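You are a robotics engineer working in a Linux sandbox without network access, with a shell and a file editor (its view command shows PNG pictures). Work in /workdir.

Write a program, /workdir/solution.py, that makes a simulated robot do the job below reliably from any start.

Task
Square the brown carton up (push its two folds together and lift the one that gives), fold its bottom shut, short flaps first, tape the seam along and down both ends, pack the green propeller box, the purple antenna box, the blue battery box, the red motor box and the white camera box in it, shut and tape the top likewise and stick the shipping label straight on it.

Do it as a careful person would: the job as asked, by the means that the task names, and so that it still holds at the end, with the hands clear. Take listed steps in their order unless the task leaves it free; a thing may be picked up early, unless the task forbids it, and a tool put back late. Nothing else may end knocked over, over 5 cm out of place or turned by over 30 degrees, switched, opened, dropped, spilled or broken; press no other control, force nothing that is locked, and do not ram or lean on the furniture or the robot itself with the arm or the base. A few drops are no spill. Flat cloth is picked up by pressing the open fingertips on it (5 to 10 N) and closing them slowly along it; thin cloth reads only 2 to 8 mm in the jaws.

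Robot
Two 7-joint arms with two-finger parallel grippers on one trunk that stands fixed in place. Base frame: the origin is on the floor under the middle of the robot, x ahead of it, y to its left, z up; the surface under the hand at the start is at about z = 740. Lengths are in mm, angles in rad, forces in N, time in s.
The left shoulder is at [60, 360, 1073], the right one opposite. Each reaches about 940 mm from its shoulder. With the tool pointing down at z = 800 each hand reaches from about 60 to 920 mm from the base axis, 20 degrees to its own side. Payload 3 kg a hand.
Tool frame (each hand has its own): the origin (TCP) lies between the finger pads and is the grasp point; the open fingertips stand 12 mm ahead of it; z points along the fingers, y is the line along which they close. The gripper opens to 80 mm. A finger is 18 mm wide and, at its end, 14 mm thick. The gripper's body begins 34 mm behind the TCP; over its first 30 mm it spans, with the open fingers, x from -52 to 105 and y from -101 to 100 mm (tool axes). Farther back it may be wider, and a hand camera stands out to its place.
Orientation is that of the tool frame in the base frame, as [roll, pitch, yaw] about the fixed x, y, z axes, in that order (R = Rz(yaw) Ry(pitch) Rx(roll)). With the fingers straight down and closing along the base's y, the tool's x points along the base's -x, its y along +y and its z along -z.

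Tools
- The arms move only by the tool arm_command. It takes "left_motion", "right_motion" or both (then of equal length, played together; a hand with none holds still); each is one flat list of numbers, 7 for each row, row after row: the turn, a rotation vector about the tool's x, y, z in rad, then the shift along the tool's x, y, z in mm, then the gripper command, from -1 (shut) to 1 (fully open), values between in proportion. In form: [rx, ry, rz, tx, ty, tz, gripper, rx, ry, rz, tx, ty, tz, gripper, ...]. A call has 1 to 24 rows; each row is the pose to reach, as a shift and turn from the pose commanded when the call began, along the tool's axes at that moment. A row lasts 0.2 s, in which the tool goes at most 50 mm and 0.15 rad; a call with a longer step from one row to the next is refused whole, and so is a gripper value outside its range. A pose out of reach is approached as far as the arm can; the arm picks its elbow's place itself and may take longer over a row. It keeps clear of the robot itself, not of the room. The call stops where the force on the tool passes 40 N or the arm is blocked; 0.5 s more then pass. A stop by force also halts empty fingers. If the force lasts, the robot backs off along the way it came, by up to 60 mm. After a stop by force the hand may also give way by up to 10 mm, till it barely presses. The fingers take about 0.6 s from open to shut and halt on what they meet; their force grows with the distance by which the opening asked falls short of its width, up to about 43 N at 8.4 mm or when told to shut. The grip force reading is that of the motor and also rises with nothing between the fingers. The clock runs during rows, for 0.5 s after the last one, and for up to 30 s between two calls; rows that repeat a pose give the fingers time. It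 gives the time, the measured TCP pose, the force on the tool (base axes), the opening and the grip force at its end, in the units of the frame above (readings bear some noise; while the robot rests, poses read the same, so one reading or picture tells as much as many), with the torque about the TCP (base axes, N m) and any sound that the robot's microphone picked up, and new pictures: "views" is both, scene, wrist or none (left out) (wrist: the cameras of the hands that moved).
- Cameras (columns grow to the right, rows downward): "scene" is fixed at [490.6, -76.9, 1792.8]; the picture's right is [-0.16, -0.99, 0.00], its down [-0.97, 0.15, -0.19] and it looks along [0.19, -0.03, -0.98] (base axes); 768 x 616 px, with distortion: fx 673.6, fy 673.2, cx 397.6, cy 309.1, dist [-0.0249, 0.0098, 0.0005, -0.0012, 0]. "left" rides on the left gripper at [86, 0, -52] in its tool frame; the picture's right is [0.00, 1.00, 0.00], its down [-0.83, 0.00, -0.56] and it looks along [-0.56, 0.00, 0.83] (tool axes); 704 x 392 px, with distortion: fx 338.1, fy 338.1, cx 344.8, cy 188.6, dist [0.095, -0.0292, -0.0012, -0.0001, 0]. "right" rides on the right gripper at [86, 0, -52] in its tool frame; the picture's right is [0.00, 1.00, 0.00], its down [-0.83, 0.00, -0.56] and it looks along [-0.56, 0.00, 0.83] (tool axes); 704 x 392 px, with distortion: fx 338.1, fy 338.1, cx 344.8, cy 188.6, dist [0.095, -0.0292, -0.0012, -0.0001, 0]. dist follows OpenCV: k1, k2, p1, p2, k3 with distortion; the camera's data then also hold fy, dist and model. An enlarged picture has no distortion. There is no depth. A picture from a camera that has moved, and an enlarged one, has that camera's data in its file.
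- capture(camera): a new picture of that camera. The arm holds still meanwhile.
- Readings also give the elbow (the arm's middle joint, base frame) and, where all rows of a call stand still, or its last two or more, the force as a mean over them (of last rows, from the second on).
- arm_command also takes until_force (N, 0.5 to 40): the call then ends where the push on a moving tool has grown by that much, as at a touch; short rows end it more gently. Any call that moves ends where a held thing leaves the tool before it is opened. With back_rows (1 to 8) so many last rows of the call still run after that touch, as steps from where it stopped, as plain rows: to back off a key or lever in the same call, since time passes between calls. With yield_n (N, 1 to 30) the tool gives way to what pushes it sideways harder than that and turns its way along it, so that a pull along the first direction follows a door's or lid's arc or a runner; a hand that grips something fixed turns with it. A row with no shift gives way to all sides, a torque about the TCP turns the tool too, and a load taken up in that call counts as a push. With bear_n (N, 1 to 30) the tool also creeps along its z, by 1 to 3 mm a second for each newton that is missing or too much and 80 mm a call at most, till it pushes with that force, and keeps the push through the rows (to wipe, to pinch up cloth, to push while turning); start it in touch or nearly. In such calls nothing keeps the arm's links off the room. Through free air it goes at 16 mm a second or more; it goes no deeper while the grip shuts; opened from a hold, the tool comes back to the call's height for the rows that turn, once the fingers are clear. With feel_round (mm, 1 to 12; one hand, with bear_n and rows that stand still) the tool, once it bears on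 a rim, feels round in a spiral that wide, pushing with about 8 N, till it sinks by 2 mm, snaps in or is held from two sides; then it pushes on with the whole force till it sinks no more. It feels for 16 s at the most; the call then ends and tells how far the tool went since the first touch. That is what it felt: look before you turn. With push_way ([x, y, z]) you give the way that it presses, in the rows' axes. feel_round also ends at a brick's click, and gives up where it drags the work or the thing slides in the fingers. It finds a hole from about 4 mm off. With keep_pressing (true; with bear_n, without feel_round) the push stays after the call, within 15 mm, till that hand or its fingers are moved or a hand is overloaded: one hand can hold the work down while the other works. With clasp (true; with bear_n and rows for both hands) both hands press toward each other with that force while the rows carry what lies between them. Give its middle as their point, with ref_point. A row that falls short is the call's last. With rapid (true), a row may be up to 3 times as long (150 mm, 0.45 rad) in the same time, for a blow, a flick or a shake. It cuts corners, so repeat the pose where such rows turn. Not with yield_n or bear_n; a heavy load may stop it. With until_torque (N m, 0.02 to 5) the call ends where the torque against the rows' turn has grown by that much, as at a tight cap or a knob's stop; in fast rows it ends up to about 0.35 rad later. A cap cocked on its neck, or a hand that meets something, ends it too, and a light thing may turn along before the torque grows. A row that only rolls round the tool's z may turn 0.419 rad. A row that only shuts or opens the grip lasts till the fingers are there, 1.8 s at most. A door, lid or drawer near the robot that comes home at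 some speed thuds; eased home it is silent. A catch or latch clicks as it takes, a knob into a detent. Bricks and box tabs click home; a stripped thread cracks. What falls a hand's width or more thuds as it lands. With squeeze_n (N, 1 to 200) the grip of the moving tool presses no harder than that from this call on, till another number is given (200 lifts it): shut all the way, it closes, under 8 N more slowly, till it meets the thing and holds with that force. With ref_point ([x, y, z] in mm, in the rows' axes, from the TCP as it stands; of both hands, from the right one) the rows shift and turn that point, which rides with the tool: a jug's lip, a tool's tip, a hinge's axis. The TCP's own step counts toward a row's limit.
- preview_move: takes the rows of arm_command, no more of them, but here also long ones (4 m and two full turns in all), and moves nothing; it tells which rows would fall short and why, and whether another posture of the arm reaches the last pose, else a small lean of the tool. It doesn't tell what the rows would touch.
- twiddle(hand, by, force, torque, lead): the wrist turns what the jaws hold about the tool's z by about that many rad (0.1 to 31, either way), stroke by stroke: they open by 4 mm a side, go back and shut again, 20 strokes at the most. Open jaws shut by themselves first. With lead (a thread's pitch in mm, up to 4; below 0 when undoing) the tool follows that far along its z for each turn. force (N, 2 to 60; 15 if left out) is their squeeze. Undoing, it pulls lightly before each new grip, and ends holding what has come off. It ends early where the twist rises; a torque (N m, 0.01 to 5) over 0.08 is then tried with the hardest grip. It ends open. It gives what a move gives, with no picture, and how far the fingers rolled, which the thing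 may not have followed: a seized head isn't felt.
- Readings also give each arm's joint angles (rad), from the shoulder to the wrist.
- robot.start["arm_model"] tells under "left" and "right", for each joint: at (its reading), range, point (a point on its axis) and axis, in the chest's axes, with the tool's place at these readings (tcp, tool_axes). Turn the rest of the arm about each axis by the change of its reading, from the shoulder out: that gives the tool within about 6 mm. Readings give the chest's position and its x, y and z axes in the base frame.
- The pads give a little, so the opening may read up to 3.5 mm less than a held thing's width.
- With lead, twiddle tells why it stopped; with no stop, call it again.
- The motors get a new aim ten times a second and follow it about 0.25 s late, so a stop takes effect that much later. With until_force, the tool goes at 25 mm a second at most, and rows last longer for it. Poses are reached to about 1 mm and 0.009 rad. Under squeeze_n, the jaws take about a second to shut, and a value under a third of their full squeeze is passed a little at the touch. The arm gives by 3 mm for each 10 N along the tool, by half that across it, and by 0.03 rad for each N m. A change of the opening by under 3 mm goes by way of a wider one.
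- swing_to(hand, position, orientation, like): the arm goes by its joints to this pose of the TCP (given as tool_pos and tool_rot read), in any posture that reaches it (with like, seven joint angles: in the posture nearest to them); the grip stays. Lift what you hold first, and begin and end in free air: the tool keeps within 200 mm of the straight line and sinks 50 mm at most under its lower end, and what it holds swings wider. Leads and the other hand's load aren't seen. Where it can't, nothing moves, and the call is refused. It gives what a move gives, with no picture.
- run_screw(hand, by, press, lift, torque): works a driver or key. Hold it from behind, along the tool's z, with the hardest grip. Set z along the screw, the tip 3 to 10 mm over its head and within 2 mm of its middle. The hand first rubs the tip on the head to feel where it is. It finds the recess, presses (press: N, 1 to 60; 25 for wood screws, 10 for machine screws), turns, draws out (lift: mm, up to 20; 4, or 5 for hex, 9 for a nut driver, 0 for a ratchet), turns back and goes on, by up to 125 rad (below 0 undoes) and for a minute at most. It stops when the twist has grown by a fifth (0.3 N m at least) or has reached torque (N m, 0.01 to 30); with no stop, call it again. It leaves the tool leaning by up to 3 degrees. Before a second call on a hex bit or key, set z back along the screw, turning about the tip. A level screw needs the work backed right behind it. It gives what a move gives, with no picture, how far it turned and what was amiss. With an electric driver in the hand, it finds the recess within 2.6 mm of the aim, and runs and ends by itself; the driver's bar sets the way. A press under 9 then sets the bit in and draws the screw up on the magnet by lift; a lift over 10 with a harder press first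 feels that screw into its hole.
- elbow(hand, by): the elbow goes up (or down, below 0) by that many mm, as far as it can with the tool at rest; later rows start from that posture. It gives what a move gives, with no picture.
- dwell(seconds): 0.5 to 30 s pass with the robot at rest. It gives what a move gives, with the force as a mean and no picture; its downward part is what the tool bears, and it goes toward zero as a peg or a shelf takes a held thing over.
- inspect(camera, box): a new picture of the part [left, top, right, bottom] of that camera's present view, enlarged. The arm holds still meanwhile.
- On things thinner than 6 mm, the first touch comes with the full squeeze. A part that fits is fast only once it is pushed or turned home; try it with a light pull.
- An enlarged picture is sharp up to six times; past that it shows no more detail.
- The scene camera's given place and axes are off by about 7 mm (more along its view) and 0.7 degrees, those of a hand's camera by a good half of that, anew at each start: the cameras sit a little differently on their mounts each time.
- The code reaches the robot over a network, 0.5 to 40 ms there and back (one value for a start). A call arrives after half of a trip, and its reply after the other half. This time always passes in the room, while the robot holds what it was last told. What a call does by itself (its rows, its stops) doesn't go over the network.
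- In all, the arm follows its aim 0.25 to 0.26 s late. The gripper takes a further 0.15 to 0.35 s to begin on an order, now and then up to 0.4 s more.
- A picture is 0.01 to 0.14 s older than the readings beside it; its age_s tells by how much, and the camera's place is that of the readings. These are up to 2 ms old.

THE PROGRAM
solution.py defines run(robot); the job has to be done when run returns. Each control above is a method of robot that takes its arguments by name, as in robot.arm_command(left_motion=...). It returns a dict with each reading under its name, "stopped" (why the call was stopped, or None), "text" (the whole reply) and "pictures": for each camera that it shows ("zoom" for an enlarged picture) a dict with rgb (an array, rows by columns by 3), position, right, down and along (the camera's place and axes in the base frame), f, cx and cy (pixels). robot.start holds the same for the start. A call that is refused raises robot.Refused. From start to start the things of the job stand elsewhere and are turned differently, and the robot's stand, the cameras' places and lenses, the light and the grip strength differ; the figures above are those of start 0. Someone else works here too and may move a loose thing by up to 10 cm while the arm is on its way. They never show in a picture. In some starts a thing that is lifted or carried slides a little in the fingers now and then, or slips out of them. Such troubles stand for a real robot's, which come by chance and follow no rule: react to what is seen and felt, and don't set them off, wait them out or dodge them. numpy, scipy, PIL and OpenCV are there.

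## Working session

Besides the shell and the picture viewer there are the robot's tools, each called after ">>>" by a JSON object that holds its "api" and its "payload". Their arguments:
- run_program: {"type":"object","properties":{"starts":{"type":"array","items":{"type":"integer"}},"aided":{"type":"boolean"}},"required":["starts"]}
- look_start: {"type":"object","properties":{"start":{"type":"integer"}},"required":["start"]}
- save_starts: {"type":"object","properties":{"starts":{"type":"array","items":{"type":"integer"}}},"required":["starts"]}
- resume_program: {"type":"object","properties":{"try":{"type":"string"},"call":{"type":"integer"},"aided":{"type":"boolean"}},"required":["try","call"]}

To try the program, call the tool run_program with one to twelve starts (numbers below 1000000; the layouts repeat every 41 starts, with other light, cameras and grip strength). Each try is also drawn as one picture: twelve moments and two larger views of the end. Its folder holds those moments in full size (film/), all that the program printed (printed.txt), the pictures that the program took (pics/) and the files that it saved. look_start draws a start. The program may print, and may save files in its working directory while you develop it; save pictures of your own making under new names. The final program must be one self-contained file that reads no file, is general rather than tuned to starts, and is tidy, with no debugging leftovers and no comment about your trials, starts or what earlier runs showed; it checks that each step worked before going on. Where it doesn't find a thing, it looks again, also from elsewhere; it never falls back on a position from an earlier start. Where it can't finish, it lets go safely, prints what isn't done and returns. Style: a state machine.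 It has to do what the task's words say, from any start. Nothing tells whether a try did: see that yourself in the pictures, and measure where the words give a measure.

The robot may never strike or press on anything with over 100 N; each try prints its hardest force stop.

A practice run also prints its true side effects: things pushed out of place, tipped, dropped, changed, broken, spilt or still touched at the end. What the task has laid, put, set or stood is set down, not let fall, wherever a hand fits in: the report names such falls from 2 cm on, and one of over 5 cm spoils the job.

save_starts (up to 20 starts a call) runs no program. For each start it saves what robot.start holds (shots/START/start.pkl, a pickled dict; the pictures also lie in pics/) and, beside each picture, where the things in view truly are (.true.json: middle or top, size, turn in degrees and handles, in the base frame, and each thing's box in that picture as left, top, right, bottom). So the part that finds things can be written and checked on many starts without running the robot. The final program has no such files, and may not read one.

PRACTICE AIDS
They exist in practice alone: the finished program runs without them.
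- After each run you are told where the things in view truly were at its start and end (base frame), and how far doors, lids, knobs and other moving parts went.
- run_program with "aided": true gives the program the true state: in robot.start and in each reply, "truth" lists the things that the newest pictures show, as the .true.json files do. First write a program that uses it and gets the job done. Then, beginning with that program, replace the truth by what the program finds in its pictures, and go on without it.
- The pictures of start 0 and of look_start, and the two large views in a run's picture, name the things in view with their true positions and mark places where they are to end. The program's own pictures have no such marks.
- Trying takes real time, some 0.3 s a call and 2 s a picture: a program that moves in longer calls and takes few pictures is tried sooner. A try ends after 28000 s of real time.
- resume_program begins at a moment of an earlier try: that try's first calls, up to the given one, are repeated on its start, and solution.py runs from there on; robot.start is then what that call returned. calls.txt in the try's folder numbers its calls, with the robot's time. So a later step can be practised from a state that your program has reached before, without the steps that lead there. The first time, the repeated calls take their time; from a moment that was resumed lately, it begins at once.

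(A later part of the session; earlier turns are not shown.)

```bash
cd /workdir; sed -n 1,340p src/70_*
```

```text
# ---------------------------------------------------------------- the job

SURVEY = [{hand: Pose(np.array([540, y, HIGH + 20]), rot(X, 8 * SIDE[hand]) @ downward(-90 * SIDE[hand]), 80)
           for hand, y in zip(HANDS, ys)} for ys in ((400, -630), (130, -330))]
FACE = {'inverted': 'bottom', 'upright': 'top'}
STEPS = ['square the carton', 'shut the bottom', 'tape the bottom', *(f'pack the {name} box' for name in BOXES),
         'shut the top', 'tape the top', 'stick the label']
RESUME = {'slide': 'clear', 'square': 'assess', 'stand': 'assess', 'flip': 'assess', 'take_gun': 'fold_longs',
          'tape': 'fold_longs', 'stick': 'rub'}       # where to go on after trouble, if not with the same state
PATIENCE = {'clear': 20, 'pack': 9, 'slide': 6}       # how often a state may run for one step of the job
Carton = namedtuple('Carton', 'attitude place flaps skew', defaults=[(0, 0, 0, 0), 0.0])


def sure(fit):
    return fit is not None and fit.edges > .4 and fit.colour > .3 and fit.seen > .35


class Job:
    """The state machine: each state is a method that gives the name of the next one."""

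    def __init__(self, robot):
        self.robot, self.arms, self.table = robot, Arms(robot), Table()
        self.eyes = Eyes(robot, self.arms)
        self.carton = None
        self.squaring_place = self.route = None
        self.loads = {}             # per hand, the pose at which it can set down what it holds
        self.clasping = False
        self.look_alike = {}        # per box, the area of its colour that the carton shows without it
        self.todo = list(STEPS)
        self.visits = Counter()

    def run(self, state='survey'):
        while state:
            self.visits[state, self.todo[0]] += 1
            if self.visits[state, self.todo[0]] > PATIENCE.get(state, 4):
                break
            try:
                state = getattr(self, state)()
            except (Trouble, self.robot.Refused) as trouble:
                print(f'{state}: {trouble}')
                self.let_go()
                state = RESUME.get(state, state)
        self.let_go()
        print('Not done: ' + ', '.join(self.todo) if self.todo else 'The job is done.')

    def finished(self, step):
        if step in self.todo:
            self.todo.remove(step)

    # ------------------------------------------------------------ looking

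    def carton_blocks(self):
        if self.carton.attitude == 'flat':
            return placed(flat_shape().hull, self.carton.place)
        return placed(carton_shape(self.carton.attitude, self.carton.flaps, self.carton.skew).blocks, self.carton.place)

    def travel(self, **poses):
        self.arms.travel(poses, HIGH if self.carton.attitude == 'inverted' else HIGH - 70)

    def pictures_from(self, **poses):
        self.travel(**poses)
        return [self.eyes.look(hand) for hand in poses]

    def watch_pose(self, hand, side_on=None):
        """From the hand's side at the carton, with the wrist turned as it is unless told otherwise."""
        if side_on is None:
            side_on = self.arms.pose(hand).axes[:, 0] @ (SIDE[hand] * Y - Z) < -.5
        axes = sideways(hand, 70) if side_on else downward(-90 * SIDE[hand], -16)
        middle = {'flat': TABLE, 'lying': TABLE + 80, 'inverted': TABLE + 150, 'upright': TABLE + 90}
        return drawn_in(hand, gaze(self.carton.place(z=middle[self.carton.attitude]), axes, 400))

    def fit_carton(self, views, carton, radius):
        """The carton as these views show it near a guess, and the evidence for it."""
        if carton.attitude == 'flat':
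            fit = (find_large(flat_shape(), views, carton.place, radius, np.arange(-180, 180, 6)) if radius
                   else find_near(flat_shape(), views, carton.place))
            return carton._replace(place=fit.place), fit.edges - .1
        fit, flaps, skew = find_carton(views, *carton, radius)
        return Carton(carton.attitude, fit.place, flaps, skew), fit.edges

    def glance(self, views):
        """Correct the carton's place by views taken in the midst of the work, if they show it well. Gives that place."""
        carton, evidence = self.fit_carton(views, self.carton, 0)
        if evidence > .28:
            self.carton = self.carton._replace(place=carton.place)
        return self.carton.place

    def locate_carton(self, views=None, others=()):
        """Find the carton, which may also be in one of some other states. Looks from elsewhere if need be.

        An open carton shows most edges of a shut one too, so the shut one has to match clearly better.
        """
        for attempt in range(3):
            if attempt or not views:
                views = self.pictures_from(**{hand: self.watch_pose(hand, (None, False, True)[attempt]) for hand in HANDS})
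            for radius in (0, 130):
                carton, evidence = max((self.fit_carton(views, guess, radius) for guess in (self.carton, *others)),
                                       key=lambda found: found[1] - .1 * (found[0].flaps == SHUT))
                if evidence > .3:
                    self.carton = carton
                    return views
        raise Trouble('the carton is not to be seen')

    def recognise(self, name, views):
        """Note where these views show a loose thing. Tells whether they do."""
        table, screens = self.table, self.carton_blocks() if self.carton.attitude != 'flat' else ()
        last = table.places.get(name)
        fit = last and find_near(table.shape(name), views, last, screens)
        if not sure(fit) and name in BOXES:
            length, width, height = BOXES[name]
            for size in ((length, width, height), (length, height, width)):
                fit = find_box(views, name, size, screens)
                if sure(fit):
                    table.sizes[name] = size
                    break
        elif not sure(fit):
            fit = find_gun(views, screens) if name == 'gun' else find_feeder(views)
        if sure(fit):
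            table.places[name] = fit.place
        return sure(fit)

    def find(self, name, hand):
        """Look for a thing from where the hand is, then from farther off and from other sides."""
        point = self.table.places[name](z=TABLE) if name in self.table.places else np.array([620, 100, TABLE])
        poses = [drawn_in(hand, gaze(point, downward(azimuth * SIDE[hand]), 460)) for azimuth in (0, -90)]
        if self.recognise(name, [self.eyes.look(hand)]):
            return
        for pose in poses + [poses_of_both[hand] for poses_of_both in SURVEY]:
            if self.recognise(name, self.pictures_from(**{hand: pose})):
                return
        raise Trouble(f'the {name} thing is not to be seen')

    def reach_for(self, name, hand, pose, offset):
        """Bring a hand near its pose at a thing and look again. Gives the corrected pose, or None if the thing has moved."""
        before, near = self.table.places[name], pose.shifted(offset)
        self.travel(**{hand: near})
        self.find(name, hand)
        now = self.table.places[name]
        stayed = now.gap(before) < 10 and abs(wrap(now.yaw - before.yaw)) < 8
        return pose.carried(before, now) if stayed and np.linalg.norm(self.arms.pose(hand).point - near.point) < 25 else None

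    # ------------------------------------------------------------ handling

    def rest(self, hand):
        if np.linalg.norm(self.arms.pose(hand).point - REST[hand].point) > 20:
            self.travel(**{hand: REST[hand]})

    def pick_up(self, hand, pose, width, squeeze):
        self.arms.go(hand, pose.back(35))
        self.arms.go(hand, pose.back(25))
        if self.arms.go(hand, pose, until_force=8, step=5, loaded=True):
            raise Trouble('something is in the way of the fingers')
        if abs(self.arms.grip(hand, 0, squeeze_n=squeeze) + 1.5 - width) > 5:
            raise Trouble(f'the fingers shut to {self.arms.opening(hand):.0f} mm instead of {width} mm')
        self.loads[hand] = pose

    def set_down(self, hand):
        pose = self.loads[hand]
        held = pose.opened(None)
        self.travel(**{hand: held.shifted(35 * Z)})
        self.arms.go(hand, held.shifted(22 * Z))
        self.arms.touch(hand, held.shifted(-8 * Z), 4)
        del self.loads[hand]
        self.arms.grip(hand, pose.opening)
        self.arms.go(hand, self.arms.pose(hand).back(40).opened(None))

    def press_and_slide(self, hand, path, force):
        """Set the fingertips on a thing and take it along."""
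        self.arms.go(hand, path[0].shifted(12 * Z))
        if not self.arms.touch(hand, path[0].shifted(-10 * Z), 3):
            raise Trouble('the fingers found nothing to press on')
        sunk = (self.arms.pose(hand).point - path[0].point) * Z
        self.arms.bear(hand, [pose.shifted(sunk) for pose in path[:1] * 4 + path[1:]], -Z, force, step=12, turn=4)
        self.arms.go(hand, self.arms.pose(hand).shifted(30 * Z).opened(None))

    def rearrange(self, names, good):
        """Make one move that brings some boxes nearer to good places."""
        move = self.table.rearrangement(names, good, self.carton_blocks())
        self.rest('right' if move.hand == 'left' else 'left')
        pose = self.reach_for(move.name, move.hand, move.pose, -70 * move.pose.axes[:, 2])
        if pose is None:
            return
        goal = pose.carried(self.table.places[move.name], move.place)
        if move.lifted:
            self.pick_up(move.hand, pose, pose.opening - 24, 25)
            self.arms.go(move.hand, pose.shifted(60 * Z).opened(None), step=20, loaded=True)
            self.loads[move.hand] = goal
            self.set_down(move.hand)
        else:
            self.press_and_slide(move.hand, [pose, goal], 4)
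        self.table.places[move.name] = move.place
        self.arms.go(move.hand, drawn_in(move.hand, goal.back(90).opened(80)))
        self.find(move.name, move.hand)

    def carry(self, pose_of, half, start, end, lift):
        """Clasp the carton between both hands and set it down anew; start and end are (place, height, twist)."""
        def both(stages, **options):
            self.arms.move({hand: [pose_of(hand, half + gap, z + up, twist).within(place)
                                   for (place, z, twist), gap, up in stages] for hand in HANDS}, **options)

        def on_the_way(share):
            """The wrists turn best while the hands are square to the trunk."""
            place = start[0].toward(end[0], share)
            return (place._replace(yaw=place.yaw * max(0, 1 - 2 * np.sin(np.pi * share))), lift,
                    start[2] + (end[2] - start[2]) * share)

        self.travel(**{hand: pose_of(hand, half + 60, start[1] + 110, start[2]).within(start[0]) for hand in HANDS})
        both([(start, 45, 40), (start, 30, 0)])
        both([(start, 18, 0)])
        both([(start, -4.5, 0)] * 3, step=6, loaded=True)
        if (self.arms.force('left') - self.arms.force('right')) @ start[0].axes[:, 1] < 4:
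            raise Trouble('the hands do not hold the carton')
        self.clasping = True
        both([(on_the_way(share), -4.5, 0) for share in np.linspace(0, 1, 13)] + [(end, -4.5, 8)], step=25, loaded=True)
        both([(end, -4.5, 0)], step=4, loaded=True)
        self.clasping = False
        both([(end, 20, 0), (end, 50, 30)], step=20, loaded=True)
        both([(end, 75, 70), ((end[0]._replace(yaw=0), *end[1:]), 130, 200)])

    def let_go(self):
        """Set down whatever is held, and take both hands clear."""
        arms = self.arms

        def unclasp():
            arms.move({hand: [arms.aim[hand].shifted(-130 * Z)] for hand in HANDS}, until_force=5, step=5, loaded=True)

        def withdraw(hand):
            arms.go(hand, drawn_in(hand, arms.pose(hand).back(25).shifted(10 * Z).opened(None)))

        def unload(hand):
            if hand in self.loads and arms.opening(hand) > 8:
                arms.rise([hand], HIGH + 60 if self.carton.attitude == 'inverted' else HIGH)
                self.set_down(hand)
            self.loads.pop(hand, None)
            arms.grip(hand, max(arms.opening(hand), 12))

        actions = [unclasp] if self.clasping else []
        actions += [functools.partial(action, hand) for action in (withdraw, unload) for hand in HANDS[::-1]]
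        self.clasping = False
        for action in actions + [lambda: arms.travel(REST)]:
            try:
                action()
            except (Trouble, self.robot.Refused) as trouble:
                print(f'while letting go: {trouble}')

    # ------------------------------------------------------------ states

    def survey(self):
        """Calibrate the hands' cameras, find everything and choose where to work."""
        eyes, table = self.eyes, self.table
        mounted = {hand: eyes.mount(hand) for hand in HANDS}
        views = {hand: [] for hand in HANDS}
        for poses in SURVEY:
            self.arms.travel(poses)
            for hand in HANDS:
                mounted[hand] = mounted[hand] or eyes.mount(hand)
                views[hand].append(eyes.look(hand))
        for hand in HANDS:
            eyes.learn_wood(hand, views[hand])
        flat = find_large(flat_shape(), [views['left'][1], *views['right']], Place(620, -220, 0), 250,
                          np.arange(-180, 180, 6)).place
        self.carton = Carton('flat', flat)
        from_sides = self.locate_carton()
        flat = self.carton.place
        from_front = self.pictures_from(**{hand: gaze(flat(z=TABLE) + 135 * SIDE[hand] * Y, downward(), 400)
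                                           for hand in HANDS})
        for hand, *pair in zip(HANDS, from_sides, from_front):
            views[hand] += pair
            eyes.trim(hand, views[hand], flat_shape(), flat)
        self.locate_carton(from_sides + from_front)
        overview = views['left'][:2] + views['right'][:2]
        table.edge = find_table_edge(overview)
        table.places['board'] = find_large(table.shape('board'), [*overview[1:], *from_front], Place(880, -250, 0), 200,
                                           np.arange(-35, 36, 4)).place
        table.places['shirts'] = find_large(table.shape('shirts'), views['left'][:1], Place(700, 350, 0), 200, [0]).place
        for name in ('gun', 'feeder', *BOXES):
            if not self.recognise(name, overview):
                self.rest('left' if name == 'gun' else 'right')
                self.find(name, 'right' if name == 'gun' else 'left')
        table.choose_spot()
        self.squaring_place = table.choose_squaring_place()
        return 'clear'

    def clear(self):
        """Move the boxes out of the room that the work on the carton needs."""
        table = self.table
        self.route = table.choose_route(self.carton.place, self.squaring_place)
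        needed = np.vstack([balls_within(np.vstack(table.work_balls()), table.spot), table.sweep(self.route),
                            balls_within(table.squaring_balls(), self.squaring_place)])

        def room(name, place):
            return clearance(needed, placed(table.shape(name).hull, place))

        names = [name for name in BOXES if room(name, table.places[name]) < 8 or name in table.far_boxes()]
        if names:
            self.rearrange(names, lambda name, place: room(name, place) > 25 and table.packing_grasp(name, place, table.spot))
            return 'clear'
        return 'slide'

    def slide(self):
        """Slide the flat carton to the place where it is squared."""
        before = self.carton.place
        self.locate_carton()
        here = self.carton.place
        if here.gap(before) > 25:
            return 'clear'
        if here.gap(self.squaring_place) < 15 and abs(wrap(here.yaw - self.squaring_place.yaw)) < 7:
            return 'square'
        route = [here._replace(yaw=self.route[0].yaw + wrap(here.yaw - self.route[0].yaw)), *self.route[1:]]
        quarter = 90 * round((45 - (route[0].yaw + route[-1].yaw) / 2) / 90)
        press = fingertip([0, -25, TABLE + 12], downward(quarter), 80)
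        path = [press.within(a.toward(b, share)) for a, b in zip(route, route[1:]) for share in np.linspace(0, 1, 5)]
        self.travel(left=REST['left'], right=path[0].shifted(50 * Z))
        self.press_and_slide('right', path, 12)
        self.carton = self.carton._replace(place=route[-1])
        self.locate_carton()
        self.route = [self.carton.place, self.squaring_place]
        return 'slide'

    def square(self):
        """Push the folds together, lift the one that gives, and bend the carton past square."""
        arms, before = self.arms, self.carton.place
        self.locate_carton(self.pictures_from(**{hand: fold_pose(hand, 2, 0, -10).within(before).shifted(170 * Z).opened(80)
                                                 for hand in HANDS}))
        place = self.carton.place
        if place.gap(before) > 25:
            return 'clear'
        for gap, up, step in ((14, 20, 48), (10, 5, 10), (7, 1.5, 3), (5, 0, 2)):
            arms.both(lambda hand: [fold_pose(hand, 2, 0, -gap).shifted(up * Z)], place, step=step)
        arms.both(squaring_path, place, step=12, turn=4.5, loaded=True)
        for hand, shifts in (('right', ((0, -30, 0), (0, -50, 20), (0, -100, 50))), ('left', ((0, 25, 0), (0, 60, 100)))):
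            arms.go(hand, *(arms.aim[hand].shifted(place.axes @ shift) for shift in shifts), step=6, loaded=True)
        self.carton = Carton('lying', place.moved(0, 46), skew=-16)
        return 'assess'

    def assess(self):
        """See how the carton lies, and go on from there."""
        spot, place = self.table.spot, self.carton.place
        if 'square the carton' in self.todo:
```

```bash
cd /workdir; sed -n 341,660p src/70_*; cat dev/x1.py
```

```text
            flat = place if self.carton.attitude == 'flat' else place.moved(0, -46)
            guesses = [Carton('flat', flat)] + [Carton('lying', flat.moved(0, 46), skew=skew) for skew in (-8, -25, -34)]
        elif 'tape the bottom' in self.todo:
            guesses = [Carton('lying', self.squaring_place.moved(0, 46), skew=-8), Carton('inverted', spot.moved(turn=90))]
        else:
            guesses = [Carton('inverted', place, SHUT), Carton('upright', spot)]
        self.locate_carton(others=guesses)
        attitude = self.carton.attitude
        if attitude != 'flat':
            self.finished('square the carton')
        if attitude == 'inverted':
            return 'fold_shorts' if 'tape the bottom' in self.todo else 'flip'
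        return {'flat': 'clear', 'lying': 'stand', 'upright': 'spread'}[attitude]

    def stand(self):
        """Stand the carton on the spot, bottom up and crosswise."""
        lying, spot = self.carton, self.table.spot
        middle = TABLE + CARD / 2 + HALF_SHORT * np.cos(np.radians(lying.skew))
        start = lying.place.moved(0, STAND_OFFSET * np.tan(np.radians(lying.skew)))
        self.carry(clasp_pose, HALF_LONG + CARD / 2, (start, middle + STAND_OFFSET, -45),
                   (spot.moved(STAND_OFFSET), MIDDLE['inverted'] - 1, 45), TABLE + 190)
        self.carton = Carton('inverted', spot.moved(turn=90), skew=3)
        return 'assess'

    def fold_shorts(self):
        attitude = self.carton.attitude
        least, rest = {'inverted': (84, 90), 'upright': (44, 52)}[attitude]
        for _ in range(3):
            place = self.carton.place
            self.travel(**{hand: short_flap_path(hand, attitude)[0].within(place) for hand in HANDS})
            self.arms.both(lambda hand: short_flap_path(hand, attitude)[1:2], place)
            self.arms.both(lambda hand: short_flap_path(hand, attitude)[2:], place, step=10)
            self.carton = self.carton._replace(flaps=(rest, rest, *self.carton.flaps[2:]))
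            self.locate_carton()
            if min(self.carton.flaps[:2]) > least:
                break
        return 'turn' if attitude == 'inverted' else 'fold_longs'

    def turn(self):
        """Turn the inverted carton lengthwise by one of its long flaps."""
        here, spot = self.carton.place, self.table.spot
        if here.gap(spot) < 15 and abs(here.yaw - spot.yaw) < 6:
            return 'fold_longs'
        wall = rot(Z, -self.carton.skew) @ [0, -HALF_SHORT, MIDDLE['inverted'] + LONG_HINGE]
        grasp = Pose(wall + rot(X, -self.carton.flaps[2]) @ Z * 63, DOWN, 50)
        self.travel(left=REST['left'], right=grasp.within(here).back(60))
        self.pick_up('right', grasp.within(here), CARD, 200)
        del self.loads['right']
        held = grasp.opened(0)
        self.arms.go('right', *(held.shifted(6 * Z).within(here.toward(spot, share)) for share in np.linspace(0, 1, 19)),
                     held.within(spot), loaded=True)
        self.arms.grip('right', 40)
        self.carton = self.carton._replace(place=spot)
        self.locate_carton()
        return 'turn'

    def fold_longs(self):
        """Bend the long flaps flat; the left hand then holds both down while the right one leaves."""
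        arms = self.arms
        if self.visits['fold_longs', self.todo[0]] > 1 or self.todo[0].startswith('tape'):
            self.locate_carton(others=[self.carton._replace(flaps=(90, 90, 50, 50))])
        attitude, place, flaps, _ = self.carton
        paths = {hand: [pose.within(place) for pose in closing_path(hand, attitude, angle)]
                 for hand, angle in zip(HANDS, flaps[:1:-1])}

        def close(*hands):
            self.travel(**{hand: paths[hand][0] for hand in hands})
            arms.move({hand: paths[hand][1:2] for hand in hands})
            arms.move({hand: paths[hand][2:3] for hand in hands}, step=15)
            if arms.move({hand: paths[hand][3:] for hand in hands}, step=15, loaded=True, until_force=22):
                raise Trouble('the long flaps do not go down')

        if attitude == 'upright' and min(flaps[2:]) < -25:
            hold = [pose.within(place) for pose in holding_path()]
            self.travel(left=hold[0], right=paths['right'][0])
            arms.go('left', hold[1])
            arms.go('left', *hold[2:], step=8)
            close('right')
            arms.go('left', hold[0].shifted(place.axes @ [0, 100, 30]), loaded=True)
            close('left')
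        else:
            close(*HANDS)
        arms.go('left', *(long_flap_pose('left', attitude, *stage).within(place)
                          for stage in ((70, 45), (45, 45), (20, 45), (0, 45, 15), (0, 130, 60))), loaded=True)
        self.carton = self.carton._replace(flaps=(90, 90, 90, 50))
        place = self.glance(self.pictures_from(left=self.watch_pose('left', True)))
        self.travel(left=straddle_pose(attitude, 0, 30, 110).within(place))
        arms.go('left', straddle_pose(attitude, 0, 8, 60).within(place))
        arms.go('left', straddle_pose(attitude, 0, 8).within(place))
        arms.go('left', *(straddle_pose(attitude, angle).within(place) for angle in range(0, 91, 10)),
                straddle_pose(attitude, 90, 0, -7).within(place), step=8, loaded=True)
        if not 4 < arms.force('left')[2] < 30:
            raise Trouble('the left hand does not hold the flaps down')
        arms.go('right', *(long_flap_pose('right', attitude, *stage).within(place) for stage in ((90, 45, 15), (0, 150, 70))))
        self.carton = self.carton._replace(flaps=SHUT)
        self.finished(f'shut the {FACE[attitude]}')
        return 'take_gun'

    def take_gun(self):
        grasp = Pose(GUN_GRIP + GUN_HEIGHT * Z, downward(0, -GUN_TILT - 1), 60)
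        pose = self.reach_for('gun', 'right', grasp.within(self.table.places['gun']), 130 * Z)
        if pose is None:
            return 'take_gun'
        self.pick_up('right', pose, 22, 200)
        self.arms.go('right', drawn_in('right', pose.shifted(280 * Z).opened(0)),
                     Pose(REST['right'].point, pose.axes), step=30, loaded=True)
        return 'tape'

    def tape(self):
        """Roll the tape up the far end, along the seam and down the near end, and cut it."""
        arms, (attitude, place, _, _) = self.arms, self.carton
        lengthwise = place.axes[:, 0]

        def roller(x, up, lean, y=0.0):
            return gun_pose(x, top_of(attitude) + up, lean, y).within(place)

        def roll(stages, way, force, give, depth):
            """Go through some stages, as deep along a way as gives a force. Gives that depth."""
            for stage in stages:
                for _ in range(8):
                    arms.go('right', *[roller(*stage).shifted(way * depth)] * 3, step=8, turn=3.5, loaded=True)
                    push = (weight - arms.force('right')) @ way
                    depth += np.clip((force - push) * give, -2.5, 2.5)
                    if arms.opening('right') > 27:
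                        raise Trouble('the gun is caught')
                    if push > force * .65:
                        break
                else:
                    raise Trouble('the roller does not meet the carton')
            return depth

        arms.go('right', drawn_in('right', roller(50, 60, 0, -150)), roller(FAR_WALL + 20, 35, 0),
                roller(FAR_WALL + 20, -10, 5), roller(FAR_WALL + 16, -WALL_TAPE, FAR_LEAN))
        arms.go('right', *[roller(FAR_WALL + 10, -WALL_TAPE, FAR_LEAN)] * 4)
        weight = arms.force('right')
        wall = roll([(FAR_WALL, up, FAR_LEAN) for up in (-WALL_TAPE, -36, -10)], -lengthwise, 5, 1, 2)
        slip = 5 - wall
        arms.go('right', roller(FAR_WALL - wall, 0, FAR_LEAN), roller(FAR_WALL + 4 - wall, 12, 7),
                roller(112 + slip, 24, 2), roller(99 + slip, 24, 2), step=6, loaded=True)
        if not arms.touch('right', roller(99 + slip, 0, 2), 4):
            raise Trouble('the roller does not meet the carton')
        top = (roller(0, ROLLER_RADIUS, 2).point - arms.pose('right').point)[2] + 1
        before_left_hand = place.local(arms.pose('left').point)[0] + 90
        top = roll([(x, ROLLER_RADIUS, 2) for x in np.linspace(99 + slip, before_left_hand, 4)], -Z, 9, .4, top)

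        held = arms.pose('left').opened(None)
        arms.go('left', held.shifted(30 * Z), held.shifted(place.axes @ [-20, 120, 60]),
                *(steady_pose(attitude, *stage).within(place) for stage in ((50, 60), (20,))))
        arms.go('left', steady_pose(attitude, 10).within(place))
        arms.go('left', steady_pose(attitude, -9).within(place), step=5, loaded=True)

        for x, lean, force in ((-25, -14, 8), (-50, -28, 7), (-76, -40, 6), (-102, NEAR_LEAN, 5.5)):
            top = roll([(x + slip, ROLLER_RADIUS, lean)], -Z, force, .5, top)
        arms.go('right', *(roller(x + slip, ROLLER_RADIUS - top - down, NEAR_LEAN)
                           for x, down in ((-115, -1), (-131, 0), (-131, 20))), step=5, loaded=True)
        wall = roll([(-FAR_WALL, up, NEAR_LEAN) for up in (-15, -40, -WALL_TAPE)], lengthwise, 4.5, 1, slip - 1)
        for more in (0, 3, 6):
            arms.go('right', *[roller(wall - 4 - FAR_WALL, more - WALL_TAPE, CUTTING_LEAN + more / 2)] * 3,
                    turn=2.3, loaded=True)
            if arms.heard('snap'):
                break
        arms.go('right', roller(-FAR_WALL - 30, -WALL_TAPE, CUTTING_LEAN), step=6, loaded=True)
        arms.go('right', roller(-FAR_WALL - 40, 40, -20), roller(-60, 60, 0, -220))
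        arms.go('left', *(steady_pose(attitude, *stage).within(place) for stage in ((20,), (100, 100))), loaded=True)
        return 'put_gun'

    def put_gun(self):
        if 'right' in self.loads:
            self.set_down('right')
        return 'check_tape'

    def check_tape(self):
        attitude, place = self.carton[:2]
        top = top_of(attitude)
        views = self.pictures_from(**{hand: gaze(place(70 * SIDE[hand], 0, top - 20),
                                                 downward(place.yaw - 90 * SIDE[hand] - 45, -25), 290) for hand in HANDS})
        self.locate_carton(views)
        covers = []
        for hand, view in zip(HANDS, views):
            seam = np.array([(x * SIDE[hand], 0, top) for x in range(0, 96, 5)], float)
            end = np.array([(108.6 * SIDE[hand], 0, top - down) for down in range(15, 46, 3)], float)
            covers += [tape_cover(view, self.carton.place, points) for points in (seam, end)]
        if min(covers) < .5 and self.visits['check_tape', self.todo[0]] == 1:
            return 'fold_longs'
        if min(covers) < .5:
            print(f'The tape on the {FACE[attitude]} may have a gap.')
        self.finished(f'tape the {FACE[attitude]}')
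        return 'flip' if attitude == 'inverted' else 'peel'

    def flip(self):
        """Turn the carton over, its taped bottom down."""
        self.carry(flip_pose, HALF_SHORT + CARD / 2, (self.carton.place, MIDDLE['inverted'] - FLIP_OFFSET, -180),
                   (self.table.spot, MIDDLE['upright'] + FLIP_OFFSET, 0), TABLE + 185)
        self.carton = Carton('upright', self.table.spot)
        return 'assess'

    def spread(self):
        place = self.carton.place
        self.travel(**{hand: spreading_path(hand)[0].within(place) for hand in HANDS})
        self.arms.both(lambda hand: spreading_path(hand)[1:2], place)
        self.arms.both(lambda hand: spreading_path(hand)[2:3], place)
        self.arms.both(lambda hand: spreading_path(hand)[3:], place, step=15, loaded=True)
        self.carton = self.carton._replace(flaps=SPREAD)
        self.locate_carton()
        return 'pack' if max(self.carton.flaps[2:]) < -55 else 'spread'

    def pack(self):
        """See what is in the carton, and put the next box in."""
        arms, table = self.arms, self.table
        above = gaze(self.carton.place(z=TABLE + 20), downward(self.carton.place.yaw, 22), 330)
        views = self.pictures_from(left=above, right=self.watch_pose('right', True))
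        self.locate_carton(views)
        self.carton = self.carton._replace(flaps=SPREAD)
        for name in table.loose_boxes():
            area = area_inside(views[0], name, self.carton.place)
            if area - self.look_alike.setdefault(name, area) < .35 * np.prod(BOXES[name][:2]):
                break
            self.finished(f'pack the {name} box')
            del table.places[name]
        else:
            return 'fold_shorts'
        grasp = table.packing_grasp(name, table.places[name], self.carton.place)
        if not grasp:
            self.rearrange([name], lambda box, place: table.packing_grasp(box, place, self.carton.place))
            return 'pack'
        pose = self.reach_for(name, 'left', grasp, -70 * grasp.axes[:, 2])
        if pose is None:
            return 'pack'
        width = pose.opening - 24
        self.pick_up('left', pose, width, 25)
        arms.go('left', pose.shifted(60 * Z).opened(None), step=20, loaded=True)
        _, x, y = PACKING[name]
        inside = Pose(np.array([x, y, TABLE + 72]), downward(0 if x > 0 else -180))
        self.travel(left=inside.within(self.carton.place).raised(TABLE + 250))
        inside = inside.within(self.glance([self.eyes.look(hand) for hand in HANDS]))
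        arms.go('left', inside.shifted(110 * Z))
        arms.go('left', inside, until_force=4, step=5)
        if arms.pose('left').point[2] > inside.point[2] + 16:
            raise Trouble(f'the {name} box does not go down into the carton')
        if arms.opening('left') > width / 2:
            self.look_alike[name] = 0
        del self.loads['left']
        arms.grip('left', width + 5)
        arms.go('left', inside.shifted(170 * Z), step=25, loaded=True)
        return 'pack'

    def peel(self):
        """Pinch the label's free end and draw it off the feeder."""
        arms = self.arms
        self.rest('right')
        pose = label_pinch_pose().within(self.table.places['feeder'])
        pose = self.reach_for('feeder', 'left', pose, 50 * Z - 50 * pose.axes[:, 2])
        if pose is None:
            return 'peel'
        feeder = self.table.places['feeder']
        arms.go('left', pose.back(45))
        arms.go('left', pose.back(30))
        arms.go('left', pose, step=8, loaded=True)
        arms.go('left', *(pose.shifted(up * Z).opened(0) for up in (0, 3, 6, 9, 10, 10, 10)), squeeze_n=200, loaded=True)
        arms.go('left', *(pose.shifted(feeder.axes @ [x, 0, up]).opened(0) for x, up in ((0, 15), (5, 35), (-5, 70), (-20, 120))),
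                step=6, loaded=True)
        left_behind = feeder.all(circle(20, 0, LABEL_HEIGHT, 20))
        if self.eyes.look('left').colour_at('white', left_behind).mean() > .5:
            raise Trouble('the label is still on the feeder')
        return 'stick'

    def stick(self):
        """Lay the label on, far end first; the right hand holds it there while the left one lets go."""
        arms = self.arms
        self.travel(left=label_laying_pose(0, 150).within(self.carton.place), right=self.watch_pose('right', True))
        place = self.glance([self.eyes.look(hand) for hand in HANDS])
        arms.go('left', label_laying_pose(0, 95).within(place))
        arms.go('left', *(label_laying_pose(*stage).within(place)
                          for stage in ((0, 69), (-10, 58), (-19, 44), (-26, 30), (-30, 21), (-32, 15))), step=5)
        press = fingertip([36, 23, top_of('upright')], sideways('right', 60), 4, -9).within(place)
        arms.go('right', press.shifted(place.axes @ [0, -80, 60]), press.shifted(15 * Z))
        arms.go('right', press.shifted(8 * Z))
        arms.go('right', press.shifted(-4 * Z), step=3, loaded=True)
        arms.go('left', *[label_laying_pose(-32, 17, 10).within(place)] * 4,
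                label_laying_pose(-65, 20).within(place), step=3, loaded=True)
        arms.go('left', label_laying_pose(-80, 120).within(place), loaded=True)
        arms.go('right', press.shifted(15 * Z), press.shifted(place.axes @ [0, -150, 100]), loaded=True)
        return 'rub'

    def rub(self):
        """Press the label on all along, and see that it lies straight."""
        top = top_of('upright')
        views = self.locate_carton()
        place = self.carton.place
        label = find_large(label_shape(top), views, place.moved(0, 38), 40, np.arange(-20, 21, 4))
        if label.colour < .3:
            raise Trouble('the label is not on the carton')
        dabs = [fingertip([x, 0, top], DOWN, 20).within(label.place) for x in (38, 19, 0, -19, -38)]
        self.travel(left=dabs[0].shifted(40 * Z), right=self.watch_pose('right', True))
        for dab in dabs:
            self.arms.go('left', dab.shifted(10 * Z))
            self.arms.go('left', *[dab.shifted(-4 * Z)] * 3, dab.shifted(10 * Z), step=4, loaded=True)
        views = self.locate_carton()
        label = find_near(label_shape(top), views, label.place)
        if sure(label) and abs(wrap(label.place.yaw - self.carton.place.yaw, 180)) < 6:
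            self.finished('stick the label')
        return None


def run(robot):
    Job(robot).run()
def exp(self):
    arms, (attitude, place, _, _) = self.arms, self.carton
    L = place.axes[:, 0]
    def roller(x, up, lean, y=0.0): return gun_pose(x, top_of(attitude) + up, lean, y).within(place)
    def where():
        p = arms.pose('right'); g = p.axes @ downward(0, -GUN_TILT).T
        r = place.local(p.point + g @ (ROLLER - GUN_GRIP)) - top_of(attitude) * Z
        return np.round(r).astype(int), np.round((arms.force('right') - weight) @ place.axes, 1), np.round(np.array(arms.reply['right_torque']) @ place.axes, 2)[1], arms.opening('right'), [l for l in arms.reply['text'].splitlines() if 'heard' in l or 'reach' in l]
    arms.go('right', drawn_in('right', roller(50, 60, 0, -150)), roller(FAR_WALL + 20, 35, 0), roller(FAR_WALL + 20, -10, 5), roller(FAR_WALL + 16, -WALL_TAPE, FAR_LEAN))
    for lean, depth, step in ((-25, 10, 8), (-12, 10, 8), (0, 10, 8), (10, 12, 45), (10, 25, 8)):
        arms.go('right', *[roller(FAR_WALL + 15, -WALL_TAPE, lean)] * 4)
        weight = arms.force('right')
        for up in (-62, -40):
            arms.go('right', *[roller(FAR_WALL - depth, up, lean)] * 3, step=step, turn=3.5, loaded=True)
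            print(lean, depth, step, *where())
        arms.go('right', roller(FAR_WALL + 60, -40, lean), roller(FAR_WALL + 60, 100, 0, -100), loaded=True)
        print(*where())
        arms.go('right', roller(FAR_WALL + 20, 35, 0), roller(FAR_WALL + 20, -40, 0), loaded=True)
Job.exp = exp
```

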